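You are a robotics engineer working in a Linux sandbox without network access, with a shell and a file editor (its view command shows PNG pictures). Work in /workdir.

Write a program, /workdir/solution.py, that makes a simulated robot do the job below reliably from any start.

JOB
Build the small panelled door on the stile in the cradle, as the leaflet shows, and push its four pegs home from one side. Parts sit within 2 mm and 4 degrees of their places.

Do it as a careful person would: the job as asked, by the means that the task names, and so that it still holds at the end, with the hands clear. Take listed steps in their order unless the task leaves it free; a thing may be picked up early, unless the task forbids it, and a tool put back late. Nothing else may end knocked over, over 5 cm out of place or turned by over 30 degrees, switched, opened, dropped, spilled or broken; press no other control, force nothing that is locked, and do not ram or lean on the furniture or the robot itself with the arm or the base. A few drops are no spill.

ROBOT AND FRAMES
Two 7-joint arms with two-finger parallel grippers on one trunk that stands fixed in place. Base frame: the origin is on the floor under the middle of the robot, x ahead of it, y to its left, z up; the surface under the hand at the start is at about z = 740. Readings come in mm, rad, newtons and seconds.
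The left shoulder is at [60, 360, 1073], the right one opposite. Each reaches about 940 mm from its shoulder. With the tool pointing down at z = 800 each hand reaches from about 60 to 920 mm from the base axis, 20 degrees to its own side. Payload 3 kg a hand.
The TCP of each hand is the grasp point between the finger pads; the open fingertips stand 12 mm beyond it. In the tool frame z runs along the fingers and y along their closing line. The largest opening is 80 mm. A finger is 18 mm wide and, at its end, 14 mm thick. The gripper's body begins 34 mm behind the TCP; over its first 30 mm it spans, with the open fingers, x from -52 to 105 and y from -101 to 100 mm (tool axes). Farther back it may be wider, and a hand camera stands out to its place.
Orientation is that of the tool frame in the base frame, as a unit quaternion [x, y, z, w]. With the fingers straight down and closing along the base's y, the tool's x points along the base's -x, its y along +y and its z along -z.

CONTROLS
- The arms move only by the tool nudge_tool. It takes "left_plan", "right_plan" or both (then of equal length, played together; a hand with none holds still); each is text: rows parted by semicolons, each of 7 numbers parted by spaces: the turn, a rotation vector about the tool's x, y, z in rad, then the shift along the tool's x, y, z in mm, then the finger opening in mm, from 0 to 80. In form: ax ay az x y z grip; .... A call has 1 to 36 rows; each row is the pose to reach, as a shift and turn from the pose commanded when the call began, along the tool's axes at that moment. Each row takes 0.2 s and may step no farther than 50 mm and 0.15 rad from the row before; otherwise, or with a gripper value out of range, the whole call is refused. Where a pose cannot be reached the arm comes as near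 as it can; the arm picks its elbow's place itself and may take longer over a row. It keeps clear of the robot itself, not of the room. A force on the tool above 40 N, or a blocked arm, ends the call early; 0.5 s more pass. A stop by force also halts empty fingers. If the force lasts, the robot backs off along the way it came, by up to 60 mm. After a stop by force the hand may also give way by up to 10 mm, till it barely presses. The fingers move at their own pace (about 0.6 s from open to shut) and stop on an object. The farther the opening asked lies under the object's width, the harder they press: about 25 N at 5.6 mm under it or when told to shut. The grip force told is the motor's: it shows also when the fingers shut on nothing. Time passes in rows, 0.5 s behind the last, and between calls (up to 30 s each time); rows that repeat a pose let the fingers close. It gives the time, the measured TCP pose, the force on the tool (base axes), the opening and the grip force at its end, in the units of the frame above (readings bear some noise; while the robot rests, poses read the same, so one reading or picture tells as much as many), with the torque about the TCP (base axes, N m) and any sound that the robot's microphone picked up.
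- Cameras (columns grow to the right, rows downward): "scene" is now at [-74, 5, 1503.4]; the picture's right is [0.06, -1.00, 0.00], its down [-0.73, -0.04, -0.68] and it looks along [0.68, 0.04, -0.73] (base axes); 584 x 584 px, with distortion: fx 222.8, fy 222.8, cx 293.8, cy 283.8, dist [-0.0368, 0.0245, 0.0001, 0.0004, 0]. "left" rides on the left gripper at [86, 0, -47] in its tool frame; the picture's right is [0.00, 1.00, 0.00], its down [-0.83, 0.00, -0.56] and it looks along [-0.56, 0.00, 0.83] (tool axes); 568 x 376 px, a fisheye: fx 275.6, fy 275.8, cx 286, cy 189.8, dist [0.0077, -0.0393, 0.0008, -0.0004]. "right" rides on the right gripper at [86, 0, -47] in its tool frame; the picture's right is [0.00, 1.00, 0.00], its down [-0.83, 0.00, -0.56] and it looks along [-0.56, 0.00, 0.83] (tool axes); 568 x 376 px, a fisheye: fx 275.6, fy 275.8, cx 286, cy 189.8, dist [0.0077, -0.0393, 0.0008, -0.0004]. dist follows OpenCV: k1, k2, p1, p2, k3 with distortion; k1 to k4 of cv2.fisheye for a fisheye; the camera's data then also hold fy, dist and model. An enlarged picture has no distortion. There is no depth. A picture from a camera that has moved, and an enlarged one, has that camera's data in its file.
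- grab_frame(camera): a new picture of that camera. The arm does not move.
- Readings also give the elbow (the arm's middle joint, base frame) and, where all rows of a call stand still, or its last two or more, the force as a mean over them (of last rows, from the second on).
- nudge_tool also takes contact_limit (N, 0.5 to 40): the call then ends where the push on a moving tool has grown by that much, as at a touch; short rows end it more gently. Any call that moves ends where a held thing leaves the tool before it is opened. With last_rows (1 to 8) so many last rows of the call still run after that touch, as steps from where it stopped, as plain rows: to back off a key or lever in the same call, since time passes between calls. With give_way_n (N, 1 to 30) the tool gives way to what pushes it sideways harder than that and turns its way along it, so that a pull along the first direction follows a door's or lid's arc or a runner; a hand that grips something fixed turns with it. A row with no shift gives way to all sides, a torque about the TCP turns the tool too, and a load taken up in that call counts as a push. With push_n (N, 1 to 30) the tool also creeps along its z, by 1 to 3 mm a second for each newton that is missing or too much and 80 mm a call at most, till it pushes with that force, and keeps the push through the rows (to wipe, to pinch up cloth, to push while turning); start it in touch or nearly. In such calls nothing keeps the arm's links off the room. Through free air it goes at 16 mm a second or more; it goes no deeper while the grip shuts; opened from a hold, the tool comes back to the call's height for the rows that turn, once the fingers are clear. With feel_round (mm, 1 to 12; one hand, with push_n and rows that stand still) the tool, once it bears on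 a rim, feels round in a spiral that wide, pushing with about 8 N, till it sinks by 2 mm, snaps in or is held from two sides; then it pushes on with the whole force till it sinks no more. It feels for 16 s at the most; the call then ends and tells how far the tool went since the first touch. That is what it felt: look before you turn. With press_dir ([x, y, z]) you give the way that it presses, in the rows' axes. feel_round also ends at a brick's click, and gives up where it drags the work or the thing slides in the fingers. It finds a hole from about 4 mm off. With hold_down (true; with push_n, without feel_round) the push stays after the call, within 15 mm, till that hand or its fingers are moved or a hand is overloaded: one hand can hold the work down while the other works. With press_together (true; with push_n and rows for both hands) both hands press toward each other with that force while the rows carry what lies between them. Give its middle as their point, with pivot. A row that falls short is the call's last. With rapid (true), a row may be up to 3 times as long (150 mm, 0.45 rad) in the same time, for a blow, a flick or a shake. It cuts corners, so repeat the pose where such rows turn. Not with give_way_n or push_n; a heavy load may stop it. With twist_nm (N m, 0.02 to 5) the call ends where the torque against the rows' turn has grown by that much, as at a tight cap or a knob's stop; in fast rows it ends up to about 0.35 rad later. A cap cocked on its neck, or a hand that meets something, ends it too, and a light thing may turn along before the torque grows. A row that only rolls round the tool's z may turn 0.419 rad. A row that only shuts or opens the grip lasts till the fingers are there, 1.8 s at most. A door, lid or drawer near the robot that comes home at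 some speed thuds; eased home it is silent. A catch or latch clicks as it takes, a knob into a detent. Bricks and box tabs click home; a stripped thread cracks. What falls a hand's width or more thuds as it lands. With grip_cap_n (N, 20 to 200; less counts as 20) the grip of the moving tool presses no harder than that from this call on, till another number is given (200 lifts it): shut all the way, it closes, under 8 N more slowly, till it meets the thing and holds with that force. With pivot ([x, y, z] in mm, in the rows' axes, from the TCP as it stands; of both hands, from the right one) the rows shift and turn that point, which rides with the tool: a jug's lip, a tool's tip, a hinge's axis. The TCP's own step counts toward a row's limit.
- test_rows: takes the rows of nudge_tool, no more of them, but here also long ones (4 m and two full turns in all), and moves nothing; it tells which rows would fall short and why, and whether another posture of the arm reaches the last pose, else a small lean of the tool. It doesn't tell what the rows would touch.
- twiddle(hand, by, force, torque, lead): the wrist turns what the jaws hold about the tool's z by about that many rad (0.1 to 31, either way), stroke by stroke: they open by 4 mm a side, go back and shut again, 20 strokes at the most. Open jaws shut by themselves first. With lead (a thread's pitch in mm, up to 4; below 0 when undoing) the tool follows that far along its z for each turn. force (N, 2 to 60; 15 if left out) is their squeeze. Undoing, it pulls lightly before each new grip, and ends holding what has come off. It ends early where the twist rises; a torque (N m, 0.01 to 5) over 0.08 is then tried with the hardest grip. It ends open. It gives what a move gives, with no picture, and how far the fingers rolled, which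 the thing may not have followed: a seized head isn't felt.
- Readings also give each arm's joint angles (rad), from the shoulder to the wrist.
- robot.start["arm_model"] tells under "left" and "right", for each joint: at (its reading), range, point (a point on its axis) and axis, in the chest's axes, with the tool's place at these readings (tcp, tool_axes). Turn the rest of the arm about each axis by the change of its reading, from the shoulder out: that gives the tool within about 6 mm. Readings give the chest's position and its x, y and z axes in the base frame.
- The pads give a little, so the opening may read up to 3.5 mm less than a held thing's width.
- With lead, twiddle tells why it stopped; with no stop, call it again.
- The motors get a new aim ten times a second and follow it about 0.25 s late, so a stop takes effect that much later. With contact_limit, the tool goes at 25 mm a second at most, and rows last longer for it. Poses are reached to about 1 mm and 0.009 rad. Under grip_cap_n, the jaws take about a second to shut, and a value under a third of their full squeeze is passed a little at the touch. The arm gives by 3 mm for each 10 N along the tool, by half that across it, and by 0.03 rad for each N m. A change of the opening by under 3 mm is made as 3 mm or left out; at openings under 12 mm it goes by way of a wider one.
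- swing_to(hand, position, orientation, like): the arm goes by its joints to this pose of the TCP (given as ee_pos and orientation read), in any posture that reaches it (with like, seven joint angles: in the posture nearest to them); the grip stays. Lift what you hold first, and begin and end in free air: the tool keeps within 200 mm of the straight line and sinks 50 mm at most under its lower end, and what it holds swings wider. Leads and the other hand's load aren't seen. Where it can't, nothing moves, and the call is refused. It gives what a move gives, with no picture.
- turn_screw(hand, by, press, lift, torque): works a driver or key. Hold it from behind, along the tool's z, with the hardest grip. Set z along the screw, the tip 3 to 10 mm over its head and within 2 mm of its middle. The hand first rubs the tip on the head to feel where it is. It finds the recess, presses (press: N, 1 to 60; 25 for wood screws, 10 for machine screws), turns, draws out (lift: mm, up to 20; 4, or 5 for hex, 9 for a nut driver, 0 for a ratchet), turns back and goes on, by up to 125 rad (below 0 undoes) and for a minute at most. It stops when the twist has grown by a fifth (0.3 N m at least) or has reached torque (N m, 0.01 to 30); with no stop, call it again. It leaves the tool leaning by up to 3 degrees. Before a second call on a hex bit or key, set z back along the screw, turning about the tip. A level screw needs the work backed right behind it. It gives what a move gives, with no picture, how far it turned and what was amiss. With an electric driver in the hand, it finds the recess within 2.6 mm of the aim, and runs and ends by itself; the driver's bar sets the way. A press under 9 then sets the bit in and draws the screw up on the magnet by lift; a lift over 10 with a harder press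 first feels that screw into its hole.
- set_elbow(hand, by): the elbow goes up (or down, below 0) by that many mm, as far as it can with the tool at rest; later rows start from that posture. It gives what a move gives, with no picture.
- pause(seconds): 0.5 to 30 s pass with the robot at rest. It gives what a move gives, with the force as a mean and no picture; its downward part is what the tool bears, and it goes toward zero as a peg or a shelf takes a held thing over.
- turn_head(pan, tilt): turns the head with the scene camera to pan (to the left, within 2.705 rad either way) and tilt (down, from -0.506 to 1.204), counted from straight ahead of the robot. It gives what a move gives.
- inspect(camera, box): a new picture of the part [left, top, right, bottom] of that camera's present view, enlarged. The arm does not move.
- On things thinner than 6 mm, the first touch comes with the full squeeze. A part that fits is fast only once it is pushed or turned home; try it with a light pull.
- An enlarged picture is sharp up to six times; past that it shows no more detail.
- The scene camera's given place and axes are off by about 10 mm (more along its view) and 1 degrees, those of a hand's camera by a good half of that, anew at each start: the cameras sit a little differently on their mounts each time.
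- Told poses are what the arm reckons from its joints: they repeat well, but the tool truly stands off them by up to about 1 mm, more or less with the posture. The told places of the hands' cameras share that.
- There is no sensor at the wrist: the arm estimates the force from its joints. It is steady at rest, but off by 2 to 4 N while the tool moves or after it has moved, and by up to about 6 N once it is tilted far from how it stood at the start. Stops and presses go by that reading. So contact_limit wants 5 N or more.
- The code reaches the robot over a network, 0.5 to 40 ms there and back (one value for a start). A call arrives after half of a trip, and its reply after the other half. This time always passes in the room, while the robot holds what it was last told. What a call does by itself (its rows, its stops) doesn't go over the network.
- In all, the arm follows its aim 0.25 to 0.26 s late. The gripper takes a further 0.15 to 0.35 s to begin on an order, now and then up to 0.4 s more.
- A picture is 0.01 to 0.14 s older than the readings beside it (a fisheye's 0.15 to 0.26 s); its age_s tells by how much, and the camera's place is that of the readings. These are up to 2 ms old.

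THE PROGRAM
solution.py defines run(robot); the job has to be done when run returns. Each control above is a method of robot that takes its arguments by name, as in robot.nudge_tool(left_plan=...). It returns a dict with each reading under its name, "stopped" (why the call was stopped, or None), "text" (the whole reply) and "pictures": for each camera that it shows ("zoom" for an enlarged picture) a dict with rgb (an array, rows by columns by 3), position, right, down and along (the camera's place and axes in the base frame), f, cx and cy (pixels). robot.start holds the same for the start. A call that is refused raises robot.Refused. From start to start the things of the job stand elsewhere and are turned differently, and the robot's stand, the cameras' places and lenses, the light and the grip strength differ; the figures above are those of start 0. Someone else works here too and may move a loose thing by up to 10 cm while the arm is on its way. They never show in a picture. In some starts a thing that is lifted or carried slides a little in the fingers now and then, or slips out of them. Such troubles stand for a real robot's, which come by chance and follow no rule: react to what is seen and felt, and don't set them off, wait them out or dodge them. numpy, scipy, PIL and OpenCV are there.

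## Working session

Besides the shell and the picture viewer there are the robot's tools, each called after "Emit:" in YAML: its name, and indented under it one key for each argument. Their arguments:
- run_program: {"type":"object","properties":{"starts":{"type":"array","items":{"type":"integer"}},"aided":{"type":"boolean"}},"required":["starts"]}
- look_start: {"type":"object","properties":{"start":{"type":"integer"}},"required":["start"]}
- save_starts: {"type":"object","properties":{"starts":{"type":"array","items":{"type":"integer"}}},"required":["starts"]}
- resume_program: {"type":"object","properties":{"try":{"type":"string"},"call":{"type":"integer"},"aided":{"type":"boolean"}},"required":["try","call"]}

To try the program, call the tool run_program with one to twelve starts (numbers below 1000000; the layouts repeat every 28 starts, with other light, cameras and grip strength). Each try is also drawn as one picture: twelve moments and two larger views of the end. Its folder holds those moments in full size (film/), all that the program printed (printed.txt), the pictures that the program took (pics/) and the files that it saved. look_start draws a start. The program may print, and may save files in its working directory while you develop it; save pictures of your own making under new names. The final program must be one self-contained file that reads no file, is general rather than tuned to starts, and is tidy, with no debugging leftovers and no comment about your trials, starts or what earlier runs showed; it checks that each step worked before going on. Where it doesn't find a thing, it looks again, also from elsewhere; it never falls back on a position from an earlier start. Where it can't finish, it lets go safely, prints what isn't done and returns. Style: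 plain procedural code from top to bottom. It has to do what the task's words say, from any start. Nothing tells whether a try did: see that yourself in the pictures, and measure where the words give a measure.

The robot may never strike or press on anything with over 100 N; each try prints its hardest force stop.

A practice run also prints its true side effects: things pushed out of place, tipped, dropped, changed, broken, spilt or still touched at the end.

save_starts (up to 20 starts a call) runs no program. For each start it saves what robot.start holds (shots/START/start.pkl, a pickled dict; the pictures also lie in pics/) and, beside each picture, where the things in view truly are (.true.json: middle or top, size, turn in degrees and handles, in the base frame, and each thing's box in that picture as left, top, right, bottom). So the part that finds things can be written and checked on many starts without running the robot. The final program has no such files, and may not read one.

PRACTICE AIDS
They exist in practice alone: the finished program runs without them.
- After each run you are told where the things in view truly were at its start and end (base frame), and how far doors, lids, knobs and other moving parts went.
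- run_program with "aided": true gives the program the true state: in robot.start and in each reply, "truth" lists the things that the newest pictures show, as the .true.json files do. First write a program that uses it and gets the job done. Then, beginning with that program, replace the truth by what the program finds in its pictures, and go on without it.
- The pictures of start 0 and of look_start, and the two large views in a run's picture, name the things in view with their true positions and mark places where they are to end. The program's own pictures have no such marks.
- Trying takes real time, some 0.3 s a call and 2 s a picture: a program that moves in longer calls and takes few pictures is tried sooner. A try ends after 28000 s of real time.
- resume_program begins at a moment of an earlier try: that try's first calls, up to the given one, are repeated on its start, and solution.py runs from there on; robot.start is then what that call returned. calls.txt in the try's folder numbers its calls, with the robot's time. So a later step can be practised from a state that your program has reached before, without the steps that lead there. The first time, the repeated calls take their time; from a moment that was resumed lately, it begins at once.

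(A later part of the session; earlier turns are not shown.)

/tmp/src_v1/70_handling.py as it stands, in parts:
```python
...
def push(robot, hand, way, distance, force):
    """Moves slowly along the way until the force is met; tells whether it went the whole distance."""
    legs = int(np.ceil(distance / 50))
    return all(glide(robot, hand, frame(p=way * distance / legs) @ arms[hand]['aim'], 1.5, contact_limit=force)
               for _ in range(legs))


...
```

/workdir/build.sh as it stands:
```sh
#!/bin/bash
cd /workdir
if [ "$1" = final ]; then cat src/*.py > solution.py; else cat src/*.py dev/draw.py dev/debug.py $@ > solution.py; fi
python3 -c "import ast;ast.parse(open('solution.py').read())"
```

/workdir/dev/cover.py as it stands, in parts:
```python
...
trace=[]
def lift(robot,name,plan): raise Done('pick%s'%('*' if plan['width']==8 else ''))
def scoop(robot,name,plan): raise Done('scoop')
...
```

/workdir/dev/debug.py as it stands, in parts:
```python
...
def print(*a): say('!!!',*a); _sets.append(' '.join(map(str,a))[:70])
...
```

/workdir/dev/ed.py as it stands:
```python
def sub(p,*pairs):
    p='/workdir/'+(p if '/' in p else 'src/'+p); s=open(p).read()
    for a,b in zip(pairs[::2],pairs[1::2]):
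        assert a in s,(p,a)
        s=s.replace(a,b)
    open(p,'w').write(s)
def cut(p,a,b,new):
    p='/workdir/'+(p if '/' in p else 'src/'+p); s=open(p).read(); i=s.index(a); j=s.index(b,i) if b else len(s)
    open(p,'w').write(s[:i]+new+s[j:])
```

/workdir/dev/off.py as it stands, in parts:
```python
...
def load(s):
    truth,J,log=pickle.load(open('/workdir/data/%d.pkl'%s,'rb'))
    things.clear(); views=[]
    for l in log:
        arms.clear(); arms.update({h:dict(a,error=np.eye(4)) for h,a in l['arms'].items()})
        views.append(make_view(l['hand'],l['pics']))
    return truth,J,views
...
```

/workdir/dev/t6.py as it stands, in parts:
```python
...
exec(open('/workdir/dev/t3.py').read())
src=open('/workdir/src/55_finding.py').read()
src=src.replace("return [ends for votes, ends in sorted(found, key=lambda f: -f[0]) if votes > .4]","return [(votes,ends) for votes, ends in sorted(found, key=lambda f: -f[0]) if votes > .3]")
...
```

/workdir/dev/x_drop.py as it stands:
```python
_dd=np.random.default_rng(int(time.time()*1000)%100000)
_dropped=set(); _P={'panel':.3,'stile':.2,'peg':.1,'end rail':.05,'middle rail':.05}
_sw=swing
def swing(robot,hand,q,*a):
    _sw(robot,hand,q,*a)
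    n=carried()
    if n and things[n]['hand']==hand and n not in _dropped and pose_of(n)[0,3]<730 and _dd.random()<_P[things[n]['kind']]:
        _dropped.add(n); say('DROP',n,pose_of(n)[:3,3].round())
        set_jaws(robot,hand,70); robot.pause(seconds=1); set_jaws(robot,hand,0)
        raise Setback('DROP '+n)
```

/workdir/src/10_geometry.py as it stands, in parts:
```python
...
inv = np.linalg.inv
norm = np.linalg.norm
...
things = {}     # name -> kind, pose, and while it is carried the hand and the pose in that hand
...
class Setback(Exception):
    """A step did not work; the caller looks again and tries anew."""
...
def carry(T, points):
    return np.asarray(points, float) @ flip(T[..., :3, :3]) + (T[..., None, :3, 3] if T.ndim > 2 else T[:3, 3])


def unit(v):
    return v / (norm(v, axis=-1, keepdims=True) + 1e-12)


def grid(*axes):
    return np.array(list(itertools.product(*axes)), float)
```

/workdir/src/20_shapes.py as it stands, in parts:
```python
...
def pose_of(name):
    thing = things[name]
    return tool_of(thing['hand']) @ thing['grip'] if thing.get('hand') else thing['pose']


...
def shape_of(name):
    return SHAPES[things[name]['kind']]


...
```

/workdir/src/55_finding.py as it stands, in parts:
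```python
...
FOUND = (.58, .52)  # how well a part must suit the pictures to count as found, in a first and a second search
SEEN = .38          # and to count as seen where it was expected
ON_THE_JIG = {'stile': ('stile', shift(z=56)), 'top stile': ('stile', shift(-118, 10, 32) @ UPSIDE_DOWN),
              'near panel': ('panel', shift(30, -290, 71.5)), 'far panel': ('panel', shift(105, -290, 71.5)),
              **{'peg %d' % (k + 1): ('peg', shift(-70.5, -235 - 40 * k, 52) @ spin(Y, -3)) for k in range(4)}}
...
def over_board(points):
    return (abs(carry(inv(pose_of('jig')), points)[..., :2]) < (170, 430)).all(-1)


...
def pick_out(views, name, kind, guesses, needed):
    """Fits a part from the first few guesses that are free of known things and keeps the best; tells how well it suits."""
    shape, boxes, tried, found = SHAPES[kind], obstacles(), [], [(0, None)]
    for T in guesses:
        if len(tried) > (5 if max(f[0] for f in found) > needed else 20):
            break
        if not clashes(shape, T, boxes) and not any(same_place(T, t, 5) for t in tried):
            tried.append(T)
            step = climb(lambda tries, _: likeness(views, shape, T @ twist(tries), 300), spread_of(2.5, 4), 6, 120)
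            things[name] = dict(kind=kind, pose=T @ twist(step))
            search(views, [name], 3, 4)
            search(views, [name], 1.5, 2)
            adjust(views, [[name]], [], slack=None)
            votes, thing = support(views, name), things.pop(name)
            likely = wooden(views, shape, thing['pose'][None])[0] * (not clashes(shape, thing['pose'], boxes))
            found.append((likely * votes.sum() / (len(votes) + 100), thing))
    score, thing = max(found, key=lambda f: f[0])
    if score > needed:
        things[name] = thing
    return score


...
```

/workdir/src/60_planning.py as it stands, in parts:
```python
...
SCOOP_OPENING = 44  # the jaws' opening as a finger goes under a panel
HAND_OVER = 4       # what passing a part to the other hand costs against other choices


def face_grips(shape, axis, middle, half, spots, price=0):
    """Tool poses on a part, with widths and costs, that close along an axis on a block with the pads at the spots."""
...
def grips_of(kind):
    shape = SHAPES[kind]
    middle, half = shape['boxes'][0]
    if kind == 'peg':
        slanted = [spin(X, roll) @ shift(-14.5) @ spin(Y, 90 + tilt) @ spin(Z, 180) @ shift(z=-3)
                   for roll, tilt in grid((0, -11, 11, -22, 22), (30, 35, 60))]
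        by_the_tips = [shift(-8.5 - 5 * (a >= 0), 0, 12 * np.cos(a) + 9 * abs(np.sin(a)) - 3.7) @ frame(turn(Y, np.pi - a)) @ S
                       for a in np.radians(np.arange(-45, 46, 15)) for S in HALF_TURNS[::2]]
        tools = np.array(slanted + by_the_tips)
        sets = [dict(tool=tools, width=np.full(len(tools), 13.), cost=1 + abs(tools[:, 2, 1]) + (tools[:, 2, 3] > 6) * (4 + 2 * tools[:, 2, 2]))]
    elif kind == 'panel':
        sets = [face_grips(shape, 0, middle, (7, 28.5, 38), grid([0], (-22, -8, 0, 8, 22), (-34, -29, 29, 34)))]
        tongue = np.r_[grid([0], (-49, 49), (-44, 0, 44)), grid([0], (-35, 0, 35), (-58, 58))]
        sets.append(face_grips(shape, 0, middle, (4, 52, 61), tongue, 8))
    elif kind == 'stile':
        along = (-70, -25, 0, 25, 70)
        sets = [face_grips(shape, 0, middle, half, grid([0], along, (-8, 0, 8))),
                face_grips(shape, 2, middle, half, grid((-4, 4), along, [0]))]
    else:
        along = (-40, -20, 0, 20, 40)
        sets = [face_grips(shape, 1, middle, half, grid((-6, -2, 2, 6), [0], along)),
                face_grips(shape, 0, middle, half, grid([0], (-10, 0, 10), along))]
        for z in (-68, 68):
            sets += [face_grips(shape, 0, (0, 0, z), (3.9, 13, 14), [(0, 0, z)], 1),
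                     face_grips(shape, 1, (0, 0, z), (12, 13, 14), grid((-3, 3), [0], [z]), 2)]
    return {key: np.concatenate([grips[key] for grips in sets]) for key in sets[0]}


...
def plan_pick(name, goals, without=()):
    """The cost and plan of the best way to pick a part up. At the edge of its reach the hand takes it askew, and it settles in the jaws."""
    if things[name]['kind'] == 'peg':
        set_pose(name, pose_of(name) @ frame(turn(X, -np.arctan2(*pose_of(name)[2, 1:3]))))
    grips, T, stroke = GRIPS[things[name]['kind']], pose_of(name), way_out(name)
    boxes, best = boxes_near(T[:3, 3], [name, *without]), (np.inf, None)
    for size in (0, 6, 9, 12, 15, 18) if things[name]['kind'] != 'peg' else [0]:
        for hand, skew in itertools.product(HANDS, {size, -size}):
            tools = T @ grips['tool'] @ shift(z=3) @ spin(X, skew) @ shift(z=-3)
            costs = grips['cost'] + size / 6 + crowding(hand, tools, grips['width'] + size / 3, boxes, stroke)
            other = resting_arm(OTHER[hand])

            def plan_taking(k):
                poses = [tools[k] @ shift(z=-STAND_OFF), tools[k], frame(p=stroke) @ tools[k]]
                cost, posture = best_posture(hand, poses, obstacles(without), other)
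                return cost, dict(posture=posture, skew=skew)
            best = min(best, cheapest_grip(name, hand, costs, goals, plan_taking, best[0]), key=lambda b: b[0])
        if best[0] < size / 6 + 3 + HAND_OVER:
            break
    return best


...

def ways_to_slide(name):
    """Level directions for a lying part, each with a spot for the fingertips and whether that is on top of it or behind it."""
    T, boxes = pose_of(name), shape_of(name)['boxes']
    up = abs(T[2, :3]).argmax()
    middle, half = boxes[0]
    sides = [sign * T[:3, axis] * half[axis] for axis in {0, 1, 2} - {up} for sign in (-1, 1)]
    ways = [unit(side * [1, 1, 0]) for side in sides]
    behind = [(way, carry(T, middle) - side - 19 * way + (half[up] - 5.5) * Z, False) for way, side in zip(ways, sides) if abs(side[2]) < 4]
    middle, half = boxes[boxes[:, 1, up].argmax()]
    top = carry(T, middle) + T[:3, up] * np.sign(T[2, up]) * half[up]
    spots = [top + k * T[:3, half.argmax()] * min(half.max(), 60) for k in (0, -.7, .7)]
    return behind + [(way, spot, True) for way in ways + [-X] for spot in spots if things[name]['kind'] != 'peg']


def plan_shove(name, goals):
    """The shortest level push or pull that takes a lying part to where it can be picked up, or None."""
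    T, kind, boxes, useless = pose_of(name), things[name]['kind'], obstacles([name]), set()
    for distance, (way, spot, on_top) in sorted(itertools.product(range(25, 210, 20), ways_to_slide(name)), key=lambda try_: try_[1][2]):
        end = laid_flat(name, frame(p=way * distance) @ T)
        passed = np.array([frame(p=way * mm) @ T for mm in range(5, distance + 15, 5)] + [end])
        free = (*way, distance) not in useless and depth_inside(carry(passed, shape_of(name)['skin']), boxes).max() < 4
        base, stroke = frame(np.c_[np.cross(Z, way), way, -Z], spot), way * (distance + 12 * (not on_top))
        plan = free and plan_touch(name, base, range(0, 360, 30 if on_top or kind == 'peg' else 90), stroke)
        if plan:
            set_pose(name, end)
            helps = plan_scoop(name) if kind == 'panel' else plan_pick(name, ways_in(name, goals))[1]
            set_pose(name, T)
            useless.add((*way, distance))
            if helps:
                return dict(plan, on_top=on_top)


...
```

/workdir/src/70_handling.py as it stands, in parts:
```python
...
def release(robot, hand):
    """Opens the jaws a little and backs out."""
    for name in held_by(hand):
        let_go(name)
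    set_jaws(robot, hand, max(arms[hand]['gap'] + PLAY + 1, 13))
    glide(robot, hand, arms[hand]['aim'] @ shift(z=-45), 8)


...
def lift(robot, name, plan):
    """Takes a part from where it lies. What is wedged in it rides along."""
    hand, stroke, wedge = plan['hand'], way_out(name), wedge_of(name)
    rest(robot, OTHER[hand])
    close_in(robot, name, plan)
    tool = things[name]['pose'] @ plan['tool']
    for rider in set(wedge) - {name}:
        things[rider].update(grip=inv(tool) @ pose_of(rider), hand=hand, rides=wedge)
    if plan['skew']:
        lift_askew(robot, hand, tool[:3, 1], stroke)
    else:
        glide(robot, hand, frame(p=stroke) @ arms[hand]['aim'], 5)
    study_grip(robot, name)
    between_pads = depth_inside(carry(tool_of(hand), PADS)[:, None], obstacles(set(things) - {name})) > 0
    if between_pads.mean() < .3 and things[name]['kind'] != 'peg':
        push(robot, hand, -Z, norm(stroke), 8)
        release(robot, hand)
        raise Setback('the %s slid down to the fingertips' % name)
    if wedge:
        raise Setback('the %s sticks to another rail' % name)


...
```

Emit:
run_program:
  starts: [84]

```text
start 84: the program ran to its end; ended at 119 s after 96 calls; force stops 0; side effects: panel door stile1 is still touched; picture: runs/066_start84/film.png
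truly, at the start (base frame, mm): end rail middle [745.0, 291.0, 805.0], turned 106.0 degrees; end rail middle [743.0, 408.0, 763.0], turned 54.0 degrees; middle rail middle [718.0, 248.0, 795.0], turned -82.0 degrees; raised panel middle [820.0, -310.0, 812.0], turned -90.0 degrees; raised panel middle [895.0, -310.0, 812.0], turned -90.0 degrees; grooved stile middle [672.0, -10.0, 772.0], turned -90.0 degrees; door peg middle [723.0, -255.0, 792.0], turned -90.0 degrees; door peg middle [723.0, -295.0, 792.0], turned -90.0 degrees; door peg middle [723.0, -335.0, 792.0], turned -90.0 degrees; door peg middle [723.0, -375.0, 792.0], turned -90.0 degrees; grooved stile middle [790.0, -20.0, 796.0], turned -90.0 degrees; door jig board middle [790.0, -20.0, 772.0], turned -90.0 degrees
truly, at the end (base frame, mm): end rail middle [756.0, 284.0, 792.0], turned 110.0 degrees; end rail middle [743.0, 408.0, 763.0], turned 54.0 degrees; middle rail middle [775.0, 242.0, 785.0], turned -66.0 degrees; raised panel middle [820.0, -310.0, 812.0], turned -90.0 degrees; raised panel middle [895.0, -310.0, 812.0], turned -90.0 degrees; grooved stile middle [645.0, 42.0, 873.0], turned -53.0 degrees; door peg middle [723.0, -255.0, 792.0], turned -90.0 degrees; door peg middle [723.0, -295.0, 792.0], turned -90.0 degrees; door peg middle [723.0, -335.0, 792.0], turned -90.0 degrees; door peg middle [723.0, -375.0, 792.0], turned -90.0 degrees; grooved stile middle [790.0, -20.0, 796.0], turned -90.0 degrees; door jig board middle [790.0, -20.0, 772.0], turned -90.0 degrees
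fitted 0 proud [] ['the top stile has moved'] 1
```

```bash
cd /workdir && sed -n '/take top/,$p' runs/066_start84/log.txt | cut -c1-200
```

```text
[ 106  70] take top stile stile left w 22.0 skew 0 tcp in part [  0.   138.78  -2.9 ] z [-0.   -0.26 -0.97] from None
[ 130  76]  refit v1 top stile score 0.89 n [92] moved [-0.  -0.  -0.3  0.1 -0.7 -0. ] at [671.5  -9.6 772.6] views [0.57] [0.7]
[ 141  80]  gap left 22.1
[ 152  84]  refit v2 top stile score 0.84 n [81] moved [-0.   0.2  0.6 -0.3 -0.1 -0.1] at [670.5  -8.6 831. ] views [0.55] [0.5] gap 22.1
[ 187  90] take top stile stile right w 22.0 skew 0 tcp in part [   0.   -137.22   -2.9 ] z [ 0.65 -0.02 -0.76] from left
[ 201  96]  refit v3 top stile score 0.79 n [176] moved [ -0.2  31.   80.6 -33.    1.1  -0.4] at [643.   43.3 873.5] views [0.56] [0.3] gap 22.1
[ 201  96] !!! the top stile has moved
[ 201  96] end; robot time 155
```

```bash
cd /workdir && python3 - <<'E'
exec(open('/workdir/dev/ed.py').read())
sub('60_planning.py',"""                face_grips(shape, 2, middle, half, grid((-4, 4), along, [0]))]
""","""                face_grips(shape, 2, middle, half, grid((-4, 4), along, [0])),
                face_grips(shape, 0, middle, half, grid([0], (-143, -120, 120, 143), (-10, 10)), 6),
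                face_grips(shape, 2, middle, half, grid((-4, 4), (-143, -120, 120, 143), [0]), 6)]
""")
cut('60_planning.py',"def ways_to_slide","def plan_shove",'''def ways_to_slide(name):
    """Level directions for a lying part, each with a spot for the fingertips and whether that is on top of it or behind it.

    Only the bench is smooth enough for a part to be dragged by its top."""
    T, boxes, found = pose_of(name), shape_of(name)['boxes'], []
    up = abs(T[2, :3]).argmax()
    middle, half = boxes[0]
    for (axis, across), sign in itertools.product(itertools.permutations({0, 1, 2} - {up}), (-1, 1)):
        way = unit(sign * T[:3, axis] * [1, 1, 0])
        behind = carry(T, middle) - sign * half[axis] * T[:3, axis] - 19 * way + (half[up] - 5.5) * Z
        found += [(way, behind + k * half[across] * T[:3, across], False) for k in (0, -.4, .4)]
        if things[name]['kind'] != 'peg' and not over_board(T[:3, 3]):
            found.append((way, T[:3, 3] + boxes[:, 1, up].max() * Z, True))
    return found


''')
sub('70_handling.py',"""    if between_pads.mean() < .3 and things[name]['kind'] != 'peg':
        push(robot, hand, -Z, norm(stroke), 8)
        release(robot, hand)
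        raise Setback('the %s slid down to the fingertips' % name)
""","""    by_its_end = norm(plan['tool'][:3, 3]) > 100 and pose_of(name)[0, 3] < pose_of('jig')[0, 3]
    if by_its_end:
        push(robot, hand, -X, 70, 10)
    if by_its_end or (between_pads.mean() < .3 and things[name]['kind'] != 'peg'):
        push(robot, hand, -Z, norm(stroke), 8)
        release(robot, hand)
        raise Setback('the %s had to be put down for a better grip' % name)
""")
sub('dev/cover.py',"'*' if plan['width']==8","'*' if plan['width']==8 or norm(plan['tool'][:3,3])>100")
E
time python3 dev/cover.py 50 stile 2 29 13 36 37 67 91 193 166; python3 - <<'E'
exec(open('/workdir/dev/off.py').read())
D=pickle.load(open('/workdir/data/drops.pkl','rb'))
print([ (i,*np.round((inv(o['things']['jig']['pose'])@o['things'][o['name']]['pose'])[:3,3]).astype(int).tolist()) for i,o in enumerate(D) if 'peg' in o['name']][:30])
E
```

```text
 rail {'other+shove+pick': 1, 'other+NONE': 1} max t 21
   29 [-46, -132, 23] [-1.0, -0.0, 0.0] ['other']
panel {'drag+shove+scoop': 1, 'NONE': 3, 'other+NONE': 1, 'shove+scoop': 1, 'shove+pick': 1} max t 10
   36 [50, -291, 55] [1.0, -0.0, 0.0] []
   37 [48, -285, 59] [0.9, 0.4, -0.3] []
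   67 [-43, 66, 63] [0.5, 0.0, 0.9] ['other']
   166 [54, -294, 57] [1.0, -0.0, 0.0] []
stile {'shove+pick*': 2, 'pick*': 12, 'pick': 4} max t 4
[(16, -73, 41, 18), (17, -79, -29, 18), (18, -99, -248, 18), (19, -76, -161, 18), (20, -77, -120, 18), (21, -81, -111, 18), (22, -106, -252, 18), (23, -115, -216, 18), (42, -109, -281, 18), (43, -64, 107, 18), (44, -97, -203, 18), (45, -101, -217, 18), (46, -106, -258, 18), (47, -87, -153, 18), (48, -77, -185, 18), (49, -99, -274, 18), (70, -75, 93, 18), (71, -122, -274, 18), (72, -96, -190, 18), (73, -80, -146, 18), (74, -74, -68, 18), (75, -83, -32, 18), (76, -105, -305, 18), (77, -77, -207, 18), (94, -91, -139, 18), (95, -91, -96, 18), (96, -71, -145, 18), (97, -73, -161, 18), (98, -78, 57, 18), (99, -86, -206, 18)]
real	0m43.570s
user	1m20.466s
sys	0m2.789s
```

```bash
cd /workdir && python3 - <<'E'
exec(open('/workdir/dev/ed.py').read())
sub('60_planning.py',"""    for size in (0, 6, 9, 12, 15, 18) if things[name]['kind'] != 'peg' else [0]:
""","""    for size in [size for size in (0, 6, 9, 12, 15, 18, 24, 30) if size <= MOST_SKEW.get(things[name]['kind'], 18)]:
""","""HAND_OVER = 4       # what passing a part to the other hand costs against other choices
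""","""HAND_OVER = 4       # what passing a part to the other hand costs against other choices
MOST_SKEW = {'peg': 0, 'panel': 30}     # degrees by which the jaws may stand askew to a part as they shut
""")
sub('55_finding.py',"""            found.append((likely * votes.sum() / (len(votes) + 100), thing))
""","""            found.append((likely * votes.sum() / (len(votes) + 100) / FAINT.get(kind, 1), thing))
""","""SEEN = .38          # and to count as seen where it was expected
""","""SEEN = .38          # and to count as seen where it was expected
FAINT = {'panel': .87}      # a panel's bevels give weaker edges than the other parts have
""")
sub('dev/x_drop.py',"<730","<800","_P={'panel':.3,'stile':.2,'peg':.1,'end rail':.05,'middle rail':.05}","_P={'panel':.2,'stile':.35,'peg':.12,'end rail':.06,'middle rail':.06}")
E
python3 dev/cover.py 50 36 37 67 166 8 142 164 188; ./build.sh dev/x_drop.py
```

```text
panel {'NONE': 7, 'other+NONE': 1} max t 6
   36 [50, -291, 55] [1.0, -0.0, 0.0] []
   37 [48, -285, 59] [0.9, 0.4, -0.3] []
   67 [-43, 66, 63] [0.5, 0.0, 0.9] ['other']
   166 [54, -294, 57] [1.0, -0.0, 0.0] []
   8 [76, 52, 41] [0.9, 0.0, -0.5] []
   142 [75, -94, 42] [0.9, 0.0, 0.5] []
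   164 [84, -62, 44] [-0.9, 0.3, -0.3] []
   188 [78, -40, 43] [0.9, -0.4, 0.2] []
```

Emit:
run_program:
  starts: [88,89,90,91,92,94,95,96,98,100]

```text
start 88: the program ran to its end; ended at 2414 s after 2452 calls; force stops 0; side effects: none; picture: runs/067_start88/film.png
truly, at the start (base frame, mm): end rail middle [829.0, 360.0, 763.0], turned 44.0 degrees; end rail middle [763.0, 166.0, 775.0], turned 151.0 degrees; middle rail middle [804.0, 303.0, 763.0], turned 27.0 degrees; raised panel middle [820.0, -310.0, 812.0], turned -90.0 degrees; raised panel middle [895.0, -310.0, 812.0], turned -90.0 degrees; grooved stile middle [672.0, -10.0, 772.0], turned -90.0 degrees; door peg middle [723.0, -255.0, 792.0], turned -90.0 degrees; door peg middle [723.0, -295.0, 792.0], turned -90.0 degrees; door peg middle [723.0, -335.0, 792.0], turned -90.0 degrees; door peg middle [723.0, -375.0, 792.0], turned -90.0 degrees; grooved stile middle [790.0, -20.0, 796.0], turned -90.0 degrees
truly, at the end (base frame, mm): end rail middle [791.0, -146.0, 868.0], turned 90.0 degrees; end rail middle [790.0, 106.0, 868.0], turned -90.0 degrees; middle rail middle [790.0, -20.0, 868.0], turned 90.0 degrees; raised panel middle [791.0, -83.0, 868.0], turned -90.0 degrees; raised panel middle [790.0, 42.0, 868.0], turned 90.0 degrees; grooved stile middle [791.0, -20.0, 940.0], turned 90.0 degrees; door peg middle [782.0, 105.0, 801.0], turned -86.0 degrees; door peg middle [783.0, -147.0, 801.0], turned -90.0 degrees; door peg middle [723.0, -335.0, 792.0], turned -91.0 degrees; door peg middle [518.0, -390.0, 747.0], turned -113.0 degrees; grooved stile middle [790.0, -20.0, 796.0], turned -90.0 degrees
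truly, parts that move: veneer press wheel turns from 0 (shut) to 1500 (open) degrees: 0 at the start, 0 to 0 on the way, 0 at the end; veneer press platen slides from 0 (shut) to 50 (open) mm: 0 at the start, 0 to 0 on the way, 0 at the end
fitted 8 proud [0.4, 0.2, 0.0, 0.4, 0.3, 0.2, 0.1, 0.7] ['the peg 4 slipped out of the jaws', 'not found: peg 4', 'not found: peg 4', 'not found: peg 4', 'not found: peg 4', 'not in place: upper left peg, upper right peg'] 11

start 89: the program ran to its end; ended at 911 s after 660 calls; force stops 0; side effects: none; picture: runs/067_start89/film.png
truly, at the start (base frame, mm): end rail middle [716.0, 333.0, 795.0], turned 89.0 degrees; end rail middle [790.0, 516.0, 762.0], turned -122.0 degrees; middle rail middle [704.0, 406.0, 792.0], turned -90.0 degrees; raised panel middle [820.0, -210.0, 812.0], turned -90.0 degrees; raised panel middle [895.0, -210.0, 812.0], turned -90.0 degrees; grooved stile middle [672.0, 90.0, 772.0], turned -90.0 degrees; door peg middle [723.0, -155.0, 792.0], turned -90.0 degrees; door peg middle [723.0, -195.0, 792.0], turned -90.0 degrees; door peg middle [723.0, -235.0, 792.0], turned -90.0 degrees; door peg middle [723.0, -275.0, 792.0], turned -90.0 degrees; grooved stile middle [790.0, 80.0, 796.0], turned -90.0 degrees
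truly, at the end (base frame, mm): end rail middle [790.0, 206.0, 868.0], turned -90.0 degrees; end rail middle [790.0, -46.0, 868.0], turned 90.0 degrees; middle rail middle [790.0, 80.0, 868.0], turned -91.0 degrees; raised panel middle [790.0, 17.0, 868.0], turned -90.0 degrees; raised panel middle [393.0, -97.0, 747.0], turned -105.0 degrees; grooved stile middle [672.0, 90.0, 772.0], turned -90.0 degrees; door peg middle [723.0, -155.0, 792.0], turned -90.0 degrees; door peg middle [723.0, -195.0, 792.0], turned -90.0 degrees; door peg middle [723.0, -235.0, 792.0], turned -90.0 degrees; door peg middle [723.0, -275.0, 792.0], turned -90.0 degrees; grooved stile middle [790.0, 80.0, 796.0], turned -90.0 degrees
fitted 4 proud [0.4, 0.1, 0.2, 0.2] ['the far panel slipped out of the jaws', 'the far panel did not tip up into the jaws', 'the far panel did not tip up into the jaws', 'the far panel did not tip up into the jaws', 'the far panel did not tip up into the jaws', 'not in place: left panel, top stile, lower left peg, lower right peg, '] 10

start 90: the program ran to its end; ended at 5600 s after 3840 calls; force stops 0; side effects: none; picture: runs/067_start90/film.png
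truly, at the start (base frame, mm): end rail middle [805.0, 291.0, 763.0], turned -180.0 degrees; end rail middle [873.0, 110.0, 763.0], turned 92.0 degrees; middle rail middle [717.0, 155.0, 795.0], turned 96.0 degrees; raised panel middle [820.0, -410.0, 812.0], turned -90.0 degrees; raised panel middle [895.0, -410.0, 812.0], turned -90.0 degrees; grooved stile middle [672.0, -110.0, 772.0], turned -90.0 degrees; door peg middle [723.0, -355.0, 792.0], turned -90.0 degrees; door peg middle [723.0, -395.0, 792.0], turned -90.0 degrees; door peg middle [723.0, -435.0, 792.0], turned -90.0 degrees; door peg middle [723.0, -475.0, 792.0], turned -90.0 degrees; grooved stile middle [790.0, -120.0, 796.0], turned -90.0 degrees; door jig board middle [790.0, -120.0, 772.0], turned -90.0 degrees
truly, at the end (base frame, mm): end rail middle [763.0, -243.0, 804.0], turned 47.0 degrees; end rail middle [930.0, -58.0, 759.0], turned -133.0 degrees; middle rail middle [848.0, -149.0, 778.0], turned -131.0 degrees; raised panel middle [792.0, -184.0, 825.0], turned -94.0 degrees; raised panel middle [831.0, -239.0, 812.0], turned -86.0 degrees; grooved stile middle [592.0, 40.0, 772.0], turned -86.0 degrees; door peg middle [655.0, -195.0, 792.0], turned -88.0 degrees; door peg middle [658.0, -234.0, 792.0], turned -88.0 degrees; door peg middle [660.0, -274.0, 792.0], turned -88.0 degrees; door peg middle [663.0, -314.0, 792.0], turned -88.0 degrees; grooved stile middle [794.0, -100.0, 787.0], turned -132.0 degrees
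fitted 3 proud [0.0, 0.0, 0.4] ['the far panel is not where it was', 'not found: far panel', 'not found: far panel', 'not found: far panel', 'not found: far panel', 'not in place: left panel, right panel, top stile, lower left peg, lowe'] 17

start 91: the program ran to its end; ended at 1365 s after 1250 calls; force stops 0; side effects: none; picture: runs/067_start91/film.png
truly, at the start (base frame, mm): end rail middle [760.0, 440.0, 793.0], turned 124.0 degrees; end rail middle [852.0, 361.0, 763.0], turned 6.0 degrees; middle rail middle [794.0, 429.0, 763.0], turned 13.0 degrees; raised panel middle [820.0, -210.0, 812.0], turned -90.0 degrees; raised panel middle [895.0, -210.0, 812.0], turned -90.0 degrees; grooved stile middle [672.0, 90.0, 772.0], turned -90.0 degrees; door peg middle [723.0, -155.0, 792.0], turned -90.0 degrees; door peg middle [723.0, -195.0, 792.0], turned -90.0 degrees; door peg middle [723.0, -235.0, 792.0], turned -90.0 degrees; door peg middle [723.0, -275.0, 792.0], turned -90.0 degrees; grooved stile middle [790.0, 80.0, 796.0], turned -90.0 degrees; door jig board middle [790.0, 80.0, 772.0], turned -90.0 degrees
truly, at the end (base frame, mm): end rail middle [808.0, 212.0, 868.0], turned -90.0 degrees; end rail middle [809.0, -40.0, 868.0], turned 90.0 degrees; middle rail middle [809.0, 86.0, 868.0], turned 90.0 degrees; raised panel middle [809.0, 24.0, 868.0], turned -90.0 degrees; raised panel middle [808.0, 149.0, 868.0], turned 90.0 degrees; grooved stile middle [627.0, 81.0, 771.0], turned 0.0 degrees; door peg middle [743.0, -150.0, 792.0], turned -89.0 degrees; door peg middle [743.0, -190.0, 792.0], turned -89.0 degrees; door peg middle [743.0, -230.0, 792.0], turned -89.0 degrees; door peg middle [744.0,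 -270.0, 792.0], turned -89.0 degrees; grooved stile middle [808.0, 86.0, 796.0], turned -90.0 degrees
fitted 5 proud [0.6, 0.1, 0.2, 0.2, 0.5] ['the left arm stopped on its way: None', 'the top stile is not seen in the hand', 'the top stile is not where it was', 'the left arm stopped on its way: None', 'the left arm stopped on its way: None', 'not in place: top stile, lower left peg, lower right peg, upper left p'] 17

start 92: the program ran to its end; ended at 5684 s after 3769 calls; force stops 0; side effects: none; picture: runs/067_start92/film.png
truly, at the start (base frame, mm): end rail middle [837.0, 444.0, 763.0], turned -112.0 degrees; end rail middle [776.0, 320.0, 783.0], turned -10.0 degrees; middle rail middle [828.0, 316.0, 763.0], turned -65.0 degrees; raised panel middle [820.0, -210.0, 812.0], turned -90.0 degrees; raised panel middle [895.0, -210.0, 812.0], turned -90.0 degrees; grooved stile middle [672.0, 90.0, 772.0], turned -90.0 degrees; door peg middle [723.0, -155.0, 792.0], turned -90.0 degrees; door peg middle [723.0, -195.0, 792.0], turned -90.0 degrees; door peg middle [723.0, -235.0, 792.0], turned -90.0 degrees; door peg middle [723.0, -275.0, 792.0], turned -90.0 degrees; grooved stile middle [790.0, 80.0, 796.0], turned -90.0 degrees
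truly, at the end (base frame, mm): end rail middle [896.0, -42.0, 762.0], turned 95.0 degrees; end rail middle [485.0, 333.0, 751.0], turned 59.0 degrees; middle rail middle [793.0, 79.0, 833.0], turned -90.0 degrees; raised panel middle [742.0, -389.0, 812.0], turned -91.0 degrees; raised panel middle [817.0, -391.0, 812.0], turned -92.0 degrees; grooved stile middle [602.0, -85.0, 772.0], turned -92.0 degrees; door peg middle [647.0, -332.0, 792.0], turned -90.0 degrees; door peg middle [645.0, -372.0, 792.0], turned -90.0 degrees; door peg middle [644.0, -412.0, 792.0], turned -90.0 degrees; door peg middle [643.0, -452.0, 792.0], turned -90.0 degrees; grooved stile middle [720.0, -98.0, 804.0], turned -91.0 degrees
fitted 1 proud [0.5] ['the rail 1 slipped out of the jaws', 'the top stile has moved', 'the rail 1 does not stand in its joint', 'not found: rail 1', 'not found: rail 1', 'not in place: left end rail, right end rail, left panel, right panel, '] 19

start 94: the program ran to its end; ended at 1301 s after 1041 calls; force stops 0; side effects: none; picture: runs/067_start94/film.png
truly, at the start (base frame, mm): end rail middle [856.0, 325.0, 781.0], turned 94.0 degrees; end rail middle [702.0, 361.0, 791.0], turned 96.0 degrees; middle rail middle [820.0, 302.0, 763.0], turned -7.0 degrees; raised panel middle [820.0, -310.0, 812.0], turned -90.0 degrees; raised panel middle [895.0, -310.0, 812.0], turned -90.0 degrees; grooved stile middle [672.0, -10.0, 772.0], turned -90.0 degrees; door peg middle [723.0, -255.0, 792.0], turned -90.0 degrees; door peg middle [723.0, -295.0, 792.0], turned -90.0 degrees; door peg middle [723.0, -335.0, 792.0], turned -90.0 degrees; door peg middle [723.0, -375.0, 792.0], turned -90.0 degrees; grooved stile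 middle [790.0, -20.0, 796.0], turned -90.0 degrees; door jig board middle [790.0, -20.0, 772.0], turned -90.0 degrees
truly, at the end (base frame, mm): end rail middle [790.0, 106.0, 868.0], turned -90.0 degrees; end rail middle [790.0, -146.0, 868.0], turned 90.0 degrees; middle rail middle [790.0, -20.0, 868.0], turned 90.0 degrees; raised panel middle [790.0, -84.0, 868.0], turned -90.0 degrees; raised panel middle [790.0, 42.0, 868.0], turned -90.0 degrees; grooved stile middle [791.0, -20.0, 940.0], turned -90.0 degrees; door peg middle [782.0, 106.0, 801.0], turned -85.0 degrees; door peg middle [782.0, -146.0, 801.0], turned -89.0 degrees; door peg middle [783.0, -146.0, 935.0], turned -88.0 degrees; door peg middle [783.0, 106.0, 935.0], turned -88.0 degrees; grooved stile middle [790.0, -20.0, 796.0], turned -90.0 degrees
fitted 10 proud [1.1, 1.1, 0.4, 0.1, 1.0, 0.0, 0.0, 0.0, 0.5, 0.7] ['DROP far panel', 'the far panel slipped out of the jaws', 'DROP top stile', 'the top stile slipped out of the jaws', 'the door is built and pegged'] 5

start 95: the program ran to its end; ended at 1340 s after 1080 calls; force stops 0; side effects: none; picture: runs/067_start95/film.png
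truly, at the start (base frame, mm): end rail middle [858.0, 248.0, 763.0], turned 25.0 degrees; end rail middle [729.0, 219.0, 795.0], turned -58.0 degrees; middle rail middle [769.0, 393.0, 763.0], turned 1.0 degrees; raised panel middle [820.0, -310.0, 812.0], turned -90.0 degrees; raised panel middle [895.0, -310.0, 812.0], turned -90.0 degrees; grooved stile middle [672.0, -10.0, 772.0], turned -90.0 degrees; door peg middle [723.0, -255.0, 792.0], turned -90.0 degrees; door peg middle [723.0, -295.0, 792.0], turned -90.0 degrees; door peg middle [723.0, -335.0, 792.0], turned -90.0 degrees; door peg middle [723.0, -375.0, 792.0], turned -90.0 degrees; grooved stile middle [790.0, -20.0, 796.0], turned -90.0 degrees; door jig board middle [790.0, -20.0, 772.0], turned -90.0 degrees
truly, at the end (base frame, mm): end rail middle [790.0, 106.0, 868.0], turned -90.0 degrees; end rail middle [791.0, -146.0, 868.0], turned 90.0 degrees; middle rail middle [790.0, -20.0, 868.0], turned -90.0 degrees; raised panel middle [790.0, -83.0, 868.0], turned -90.0 degrees; raised panel middle [791.0, 42.0, 868.0], turned -90.0 degrees; grooved stile middle [791.0, -20.0, 940.0], turned -90.0 degrees; door peg middle [782.0, 106.0, 801.0], turned -86.0 degrees; door peg middle [782.0, -146.0, 801.0], turned -90.0 degrees; door peg middle [783.0, -146.0, 935.0], turned -85.0 degrees; door peg middle [782.0, 106.0, 935.0], turned -88.0 degrees; grooved stile middle [790.0, -20.0, 796.0], turned -90.0 degrees
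fitted 10 proud [0.4, 0.9, 0.1, 0.8, 0.0, 0.8, 0.2, 1.0, 0.6, 0.1] ['DROP top stile', 'the top stile slipped out of the jaws', 'DROP peg 3', 'the peg 3 slipped out of the jaws', 'the peg 3 was not seen to slide', 'the door is built and pegged'] 12

start 96: the program ran to its end; ended at 4011 s after 2568 calls; force stops 2, the hardest at 60 N; side effects: panel door panel0 on the floor; picture: runs/067_start96/film.png
truly, at the start (base frame, mm): end rail middle [863.0, 385.0, 763.0], turned -77.0 degrees; end rail middle [808.0, 213.0, 763.0], turned 35.0 degrees; middle rail middle [838.0, 322.0, 763.0], turned 105.0 degrees; raised panel middle [820.0, -310.0, 812.0], turned -90.0 degrees; raised panel middle [895.0, -310.0, 812.0], turned -90.0 degrees; grooved stile middle [672.0, -10.0, 772.0], turned -90.0 degrees; door peg middle [723.0, -255.0, 792.0], turned -90.0 degrees; door peg middle [723.0, -295.0, 792.0], turned -90.0 degrees; door peg middle [723.0, -335.0, 792.0], turned -90.0 degrees; door peg middle [723.0, -375.0, 792.0], turned -90.0 degrees; grooved stile middle [790.0, -20.0, 796.0], turned -90.0 degrees
truly, at the end (base frame, mm): end rail middle [708.0, -73.0, 868.0], turned 92.0 degrees; end rail middle [701.0, 179.0, 868.0], turned -88.0 degrees; middle rail middle [705.0, 54.0, 868.0], turned -88.0 degrees; raised panel middle [225.0, 76.0, 7.0], turned 25.0 degrees; raised panel middle [817.0, -233.0, 812.0], turned -88.0 degrees; grooved stile middle [573.0, 70.0, 772.0], turned -88.0 degrees; door peg middle [633.0, -182.0, 790.0], turned -92.0 degrees; door peg middle [621.0, -227.0, 759.0], turned -115.0 degrees; door peg middle [605.0, -313.0, 759.0], turned 76.0 degrees; door peg middle [638.0, -302.0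, 791.0], turned -92.0 degrees; grooved stile middle [705.0, 53.0, 796.0], turned -88.0 degrees
fitted 3 proud [0.0, 0.4, 0.3] ['the right arm stopped on its way: stopped (right hand): the held thing', 'the near panel slipped out of the jaws', 'not found: near panel', 'not found: near panel', 'not found: near panel', 'not in place: left panel, right panel, top stile, lower left peg, lowe'] 12

start 98: the program ran to its end; ended at 3889 s after 2472 calls; force stops 0; side effects: none; picture: runs/067_start98/film.png
truly, at the start (base frame, mm): end rail middle [814.0, 297.0, 780.0], turned -44.0 degrees; end rail middle [730.0, 210.0, 836.0], turned -90.0 degrees; middle rail middle [779.0, 282.0, 763.0], turned -177.0 degrees; raised panel middle [820.0, -310.0, 812.0], turned -90.0 degrees; raised panel middle [895.0, -310.0, 812.0], turned -90.0 degrees; grooved stile middle [672.0, -10.0, 772.0], turned -90.0 degrees; door peg middle [723.0, -255.0, 792.0], turned -90.0 degrees; door peg middle [723.0, -295.0, 792.0], turned -90.0 degrees; door peg middle [723.0, -335.0, 792.0], turned -90.0 degrees; door peg middle [723.0, -375.0, 792.0], turned -90.0 degrees; grooved stile middle [790.0, -20.0, 796.0], turned -90.0 degrees; door jig board middle [790.0, -20.0, 772.0], turned -90.0 degrees
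truly, at the end (base frame, mm): end rail middle [790.0, -146.0, 868.0], turned 90.0 degrees; end rail middle [790.0, 106.0, 868.0], turned -90.0 degrees; middle rail middle [790.0, -20.0, 868.0], turned 90.0 degrees; raised panel middle [790.0, -83.0, 868.0], turned -90.0 degrees; raised panel middle [895.0, -310.0, 812.0], turned -90.0 degrees; grooved stile middle [672.0, -10.0, 772.0], turned -90.0 degrees; door peg middle [723.0, -255.0, 792.0], turned -90.0 degrees; door peg middle [723.0, -295.0, 792.0], turned -90.0 degrees; door peg middle [723.0, -335.0, 792.0], turned -90.0 degrees; door peg middle [723.0, -375.0, 792.0], turned -90.0 degrees; grooved stile middle [790.0, -20.0, 796.0], turned -90.0 degrees
fitted 3 proud [0.3, 0.3, 0.2] ['the near panel has moved', 'not found: near panel', 'not found: near panel', 'not found: near panel', 'not found: near panel', 'not in place: left panel, right panel, top stile, lower left peg, lowe'] 13

start 100: the program ran to its end; ended at 2134 s after 1447 calls; force stops 0; side effects: panel door rail1 was dropped, not set down; panel door panel1 was dropped, not set down; panel door panel0 was dropped, not set down; picture: runs/067_start100/film.png
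truly, at the start (base frame, mm): end rail middle [852.0, 245.0, 763.0], turned 12.0 degrees; end rail middle [730.0, 260.0, 836.0], turned -90.0 degrees; middle rail middle [783.0, 427.0, 763.0], turned 174.0 degrees; raised panel middle [820.0, -260.0, 812.0], turned -90.0 degrees; raised panel middle [895.0, -260.0, 812.0], turned -90.0 degrees; grooved stile middle [672.0, 40.0, 772.0], turned -90.0 degrees; door peg middle [723.0, -205.0, 792.0], turned -90.0 degrees; door peg middle [723.0, -245.0, 792.0], turned -90.0 degrees; door peg middle [723.0, -285.0, 792.0], turned -90.0 degrees; door peg middle [723.0, -325.0, 792.0], turned -90.0 degrees; grooved stile middle [790.0, 29.0, 796.0], turned -90.0 degrees; door jig board middle [790.0, 30.0, 772.0], turned -90.0 degrees
truly, at the end (base frame, mm): end rail middle [790.0, 155.0, 868.0], turned -90.0 degrees; end rail middle [790.0, -97.0, 868.0], turned 90.0 degrees; middle rail middle [790.0, 29.0, 868.0], turned 90.0 degrees; raised panel middle [791.0, 92.0, 868.0], turned -90.0 degrees; raised panel middle [790.0, -34.0, 868.0], turned -90.0 degrees; grooved stile middle [789.0, 26.0, 969.0], turned 90.0 degrees; door peg middle [723.0, -205.0, 792.0], turned -90.0 degrees; door peg middle [723.0, -245.0, 792.0], turned -90.0 degrees; door peg middle [723.0, -285.0, 792.0], turned -90.0 degrees; door peg middle [723.0, -325.0, 792.0], turned -90.0 degrees; grooved stile middle [790.0, 29.0, 796.0], turned -90.0 degrees
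fitted 5 proud [0.2, 0.2, 0.4, 0.3, 0.7] ['the top stile slipped out of the jaws', 'the jaws did not close on the top stile', 'the jaws did not close on the top stile', 'the jaws did not close on the top stile', 'the jaws did not close on the top stile', 'not in place: top stile, lower left peg, lower right peg, upper left p'] 27
```

```bash
cd /workdir; cat > dev/lg.sh <<'E'
#!/bin/bash
# lg.sh RUN PATTERN N
sed -n "/$2/,\$p" /workdir/runs/$1/log.txt | grep -v "votes\|--- step\|slipped out\|!!! DROP" | sed 's/  */ /g; s/tcp in part//; s/^\[ *[0-9]* */[/' | cut -c1-170 | head -$3
E
chmod +x dev/lg.sh; dev/lg.sh 067_start96 "DROP" 42; echo; dev/lg.sh 067_start92 "DROP" 40
```

```text
[290] DROP near panel [ 789. -85. 1042.]
[291] TEXT nudge_tool heard: thud
[293] gap right 0.0
[294] gap right 0.0
[324] pick_out near panel 0.54 
[354] pick_out near panel 0.42 
[385] pick_out near panel 0.41 
[415] pick_out near panel 0.42 
[445] pick_out near panel 0.38 
[476] pick_out near panel 0.48 
[506] pick_out near panel 0.35 
[539] pick_out near panel 0.53 [929.27 1.81 793.56]
[539] take far panel panel right w 14.0 skew 12  [ 0. -8.78 36.9 ] z [-0. 0.26 -0.97] from None
[546] refit v21 far panel score 0.68 n [402] moved [ 0.1 -0. 0.3 0.2 -0.1 -0.1] at [ 894.6 -310.1 811.6] views [0.53] [0.3]
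[546] refit v22 near panel score 0.29 n [500] moved [-0. -0. -0. -0. -0. 0.] at [929.4 2.1 793.3] views [0.53] [0.2]
[546] !!! the near panel has moved
[578] pick_out near panel 0.32 
[611] pick_out near panel 0.40 
[641] pick_out near panel 0.41 
[674] pick_out near panel 0.44 
[704] pick_out near panel 0.41 
[735] pick_out near panel 0.38 
[767] pick_out near panel 0.40 
[799] pick_out near panel 0.35 
[832] pick_out near panel 0.40 
[862] pick_out near panel 0.45 
[895] pick_out near panel 0.40 
[925] pick_out near panel 0.38 
[956] pick_out near panel 0.43 
[988] pick_out near panel 0.35 
[988] !!! not found: near panel
[1020] pick_out near panel 0.58 
[1053] pick_out near panel 0.41 
[1083] pick_out near panel 0.45 
[1116] pick_out near panel 0.41 
[1146] pick_out near panel 0.42 
[1177] pick_out near panel 0.41 
[1209] pick_out near panel 0.43 
[1241] pick_out near panel 0.56 [789.69 -83.46 867.93]
[1243] take near panel panel right w 14.0 skew 0  [ 0. 8.78 -36.9 ] z [ 0. 0.26 -0.97] from None
[1250] refit v23 near panel score 0.71 n [160] moved [ 0.1 0.3 -0.2 -0.2 0.1 -0.1] at [789.8 -83.7 868.1] views [0.76] [0.6]
[1254] gap right 13.3

[121] DROP rail 3 [790. 80. 932.]
[125] gap left 25.5
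[126] gap left 25.5
[127] insert rail 3 middle rail left short 0 z [ 1. 0.01 -0. ]
[138] refit v7 rail 3 score 0.44 n [247, 320] moved [ 0.8 0.1 0.5 -0.5 -0.4 -3.3] at [790.6 79.6 932.6] views [0.51 0.65] [0.7 0.2] gap 25.5
[147] refit v8 rail 3 score 0.45 n [245, 357] moved [ 0.4 0.6 0.4 1. -0.3 -2.4] at [791.1 80.5 932.3] views [0.53 0.64] [0.9 0.4] gap 25.5
[156] refit v9 rail 3 score 0.43 n [246, 357] moved [-0.3 -0.2 -0.1 0.8 -0.7 -1.6] at [790.3 79.9 930.6] views [0.52 0.65] [0.8 0.4] gap 25.5
[165] refit v10 rail 3 score 0.43 n [225, 315] moved [-0.4 -0.4 0.9 0.9 -0.4 -1.6] at [790.4 80.3 930.8] views [0.52 0.64] [1. 0.2] gap 25.5
[174] refit v11 rail 3 score 0.44 n [222, 348] moved [ 0.1 -0.3 0.1 1. -0.1 -1.8] at [790.5 80.3 930.4] views [0.52 0.64] [0.9 0.4] gap 25.9
[183] refit v12 rail 3 score 0.48 n [221, 323] moved [ 0. -1.7 0. -1.8 0.7 -2.2] at [791. 78.6 930.5] views [0.52 0.63] [0.7 0.3] gap 25.9
[184] !!! the rail 3 would not line up
[185] gap left 25.9
[189] TEXT swing_to stopped (left hand): the held thing left the tool; the commanded pose is now the measured one
[189] !!! the left arm stopped on its way: stopped (left hand): the held thing left the tool; the commanded pose is now the measured one
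[190] gap left 0.0
[223] pick_out rail 3 0.59 [ 719.83 -103.24 875.08]
[224] take rail 3 middle rail left w 22.0 skew 0  [ 0. 3. 20.] z [-0.02 -1. -0.05] from None
[231] refit v13 rail 3 score 0.82 n [406] moved [-0. 0.4 0.2 -0.3 -0. 0.2] at [ 720. -102.8 875. ] views [0.26] [0.7]
[231] refit v14 near panel score 0.15 n [440] moved [-0.1 0.1 0. -0. -0. -0. ] at [ 819. -210.2 811.4] views [0.26] [0.6]
[231] !!! the near panel has moved
[265] pick_out near panel 0.55 
[295] pick_out near panel 0.56 
[325] pick_out near panel 0.52 
[357] pick_out near panel 0.38 
[388] pick_out near panel 0.56 
[418] pick_out near panel 0.35 
[448] pick_out near panel 0.35 
[481] pick_out near panel 0.51 
[511] pick_out near panel 0.48 
[541] pick_out near panel 0.49 
[573] pick_out near panel 0.41 
[604] pick_out near panel 0.43 
[634] pick_out near panel 0.42 
[664] pick_out near panel 0.47 
[664] !!! not found: near panel
[697] pick_out near panel 0.52 
[727] pick_out near panel 0.48 
[757] pick_out near panel 0.50 
[789] pick_out near panel 0.36 
[820] pick_out near panel 0.44 
```

```bash
cd /workdir && tail -qn1 runs/067_*/log.txt runs/065_*/log.txt | cut -c1-12 | tr '\n' ' '; ls -l --time-style=+%H:%M runs/06[567]*/log.txt | awk '{print $6}' | tr '\n' ' '; echo; dev/lg.sh 067_start96 "1254\]" 16; echo; sed -n 183,191p runs/067_start92/calls.txt; dev/lg.sh 067_start90 "DROP" 60 | grep -v "pick_out [a-z0-9 ]*0\.[0-9]* $" | head -24
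```

```text
[4295 1447]  [4580 2452]  [1988 660] e [10168 3840] [3434 1250]  [10565 3769] [2720 1041]  [2679 1080]  [8132 2568]  [7665 2472]  [1498 751] e [1450 736] e [1620 821] e [1650 815] e [1437 740] e [2285 1193]  [1212 513] e [1496 762] e [1709 834] e [1481 753] e [ 491 149] e [2060 1039]  04:21 04:20 04:23 04:24 04:20 04:34 04:17 04:22 04:25 04:21 04:05 04:31 11:57 13:12 13:16 12:33 14:50 12:58 14:56 12:46 12:45 14:16 14:09 
[1254] gap right 13.3
[1258] refit v24 near panel score 0.75 n [81] moved [-0.1 1. 0.6 -0.1 0. 0.1] at [789.4 -84. 927.6] views [0.73] [0.4] gap 13.3
[1259] TEXT swing_to stopped (right hand): the force on the tool passed its limit at 56 N (the readings are from after the stop); the commanded pose is now the measured o
[1259] !!! the right arm stopped on its way: stopped (right hand): the force on the tool passed its limit at 56 N (the readings are from after the stop); the commanded po
[1260] gap right 13.5
[1261] TEXT swing_to stopped (right hand): the force on the tool passed its limit at 60 N (the readings are from after the stop); the commanded pose is now the measured o
[1261] !!! the right arm stopped on its way: stopped (right hand): the force on the tool passed its limit at 60 N (the readings are from after the stop); the commanded po
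[1262] gap right 13.5
[1263] TEXT swing_to heard: thud
[1263] TEXT swing_to stopped (right hand): the held thing left the tool; the commanded pose is now the measured one
[1263] !!! the right arm stopped on its way: stopped (right hand): the held thing left the tool; the commanded pose is now the measured one
[1264] TEXT nudge_tool heard: thud, thud
[1264] gap right 0.0
[1296] pick_out near panel 0.36 
[1329] pick_out near panel 0.47 
[1360] pick_out near panel 0.48 

183 189.2 s inspect
184 192.4 s nudge_tool
185 193.5 s nudge_tool
186 195.2 s swing_to
187 197.1 s swing_to
188 198.4 s swing_to
189 199.5 s swing_to
190 200.6 s nudge_tool
191 202.3 s swing_to
[170] DROP rail 3 [702. 235. 842.]
[173] gap left 0.0
[174] gap left 0.0
[203] pick_out rail 3 0.76 [653.3 244.16 763.43]
[204] take rail 3 end rail right w 40.0 skew 0  [ 8.6 0. -21.5] z [ 0.1 0.49 -0.87] from None
[210] refit v11 rail 3 score 0.89 n [263] moved [-0.1 -0.2 0.2 0. 0.1 0.2] at [653.2 244.3 763.3] views [0.68] [0.4]
[214] gap right 39.8
[218] refit v12 rail 3 score 0.78 n [157] moved [ 0.2 -0.2 -0.3 -0. 0.2 -0.2] at [652.9 243.5 823.8] views [0.47] [0.2] gap 39.6
[219] TEXT swing_to stopped (right hand): the held thing left the tool; the commanded pose is now the measured one
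[219] !!! the right arm stopped on its way: stopped (right hand): the held thing left the tool; the commanded pose is now the measured one
[220] gap right 0.0
[254] pick_out rail 3 0.74 [630.7 146.66 763.37]
[256] take rail 3 end rail right w 40.0 skew 0  [ 8.6 0. -21.5] z [ 0.12 0.48 -0.87] from None
[262] refit v13 rail 3 score 0.89 n [261] moved [-0.2 -0.2 0.5 -0.1 0.1 0.3] at [630.6 147.2 763.2] views [0.71] [0.6]
[266] gap right 39.8
[270] refit v14 rail 3 score 0.80 n [157] moved [ 1.6 -1.3 -2.3 0.3 0.4 0. ] at [628.3 145.3 825. ] views [0.56] [0.3] gap 39.8
[276] insert rail 3 right end rail right short 0 z [ 0.87 0. -0.49]
[287] refit v15 rail 3 score 0.78 n [130, 410] moved [ 1.3 -0.3 -2. 0.7 -0.9 0.3] at [ 790.3 -247.2 930. ] views [0.63 0.59] [0.1 0.8] gap 39.8
[296] refit v16 rail 3 score 0.80 n [130, 438] moved [ 0.2 0.9 0.2 -0.4 0.1 -0.1] at [ 790.1 -246.5 902.9] views [0.65 0.58] [0.5 1. ] gap 39.6
[305] refit v17 rail 3 score 0.81 n [130, 430] moved [-0.1 -0.4 0. -0. -0. 0.1] at [ 789.1 -246.4 902.5] views [0.65 0.58] [0.4 1. ] gap 39.6
[307] push right asked 37.0 went 8.0 limit 8 False F [-0.1 2.1 1.7]
[316] refit v18 rail 3 score 0.80 n [130, 429] moved [-0.1 -0.1 -0.3 -0. -0.1 -0.1] at [ 789.1 -246.7 904.8] views [0.66 0.59] [0.6 1.1] gap 39.6
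[325] refit v19 rail 3 score 0.82 n [130, 430] moved [ 0.1 0.4 0.3 0. -0. 0.1] at [ 789. -246.7 903.2] views [0.65 0.58] [0.6 1. ] gap 39.6
[328] push right asked 37.1 went 8.1 limit 8 False F [-0.7 0.1 1. ]
```

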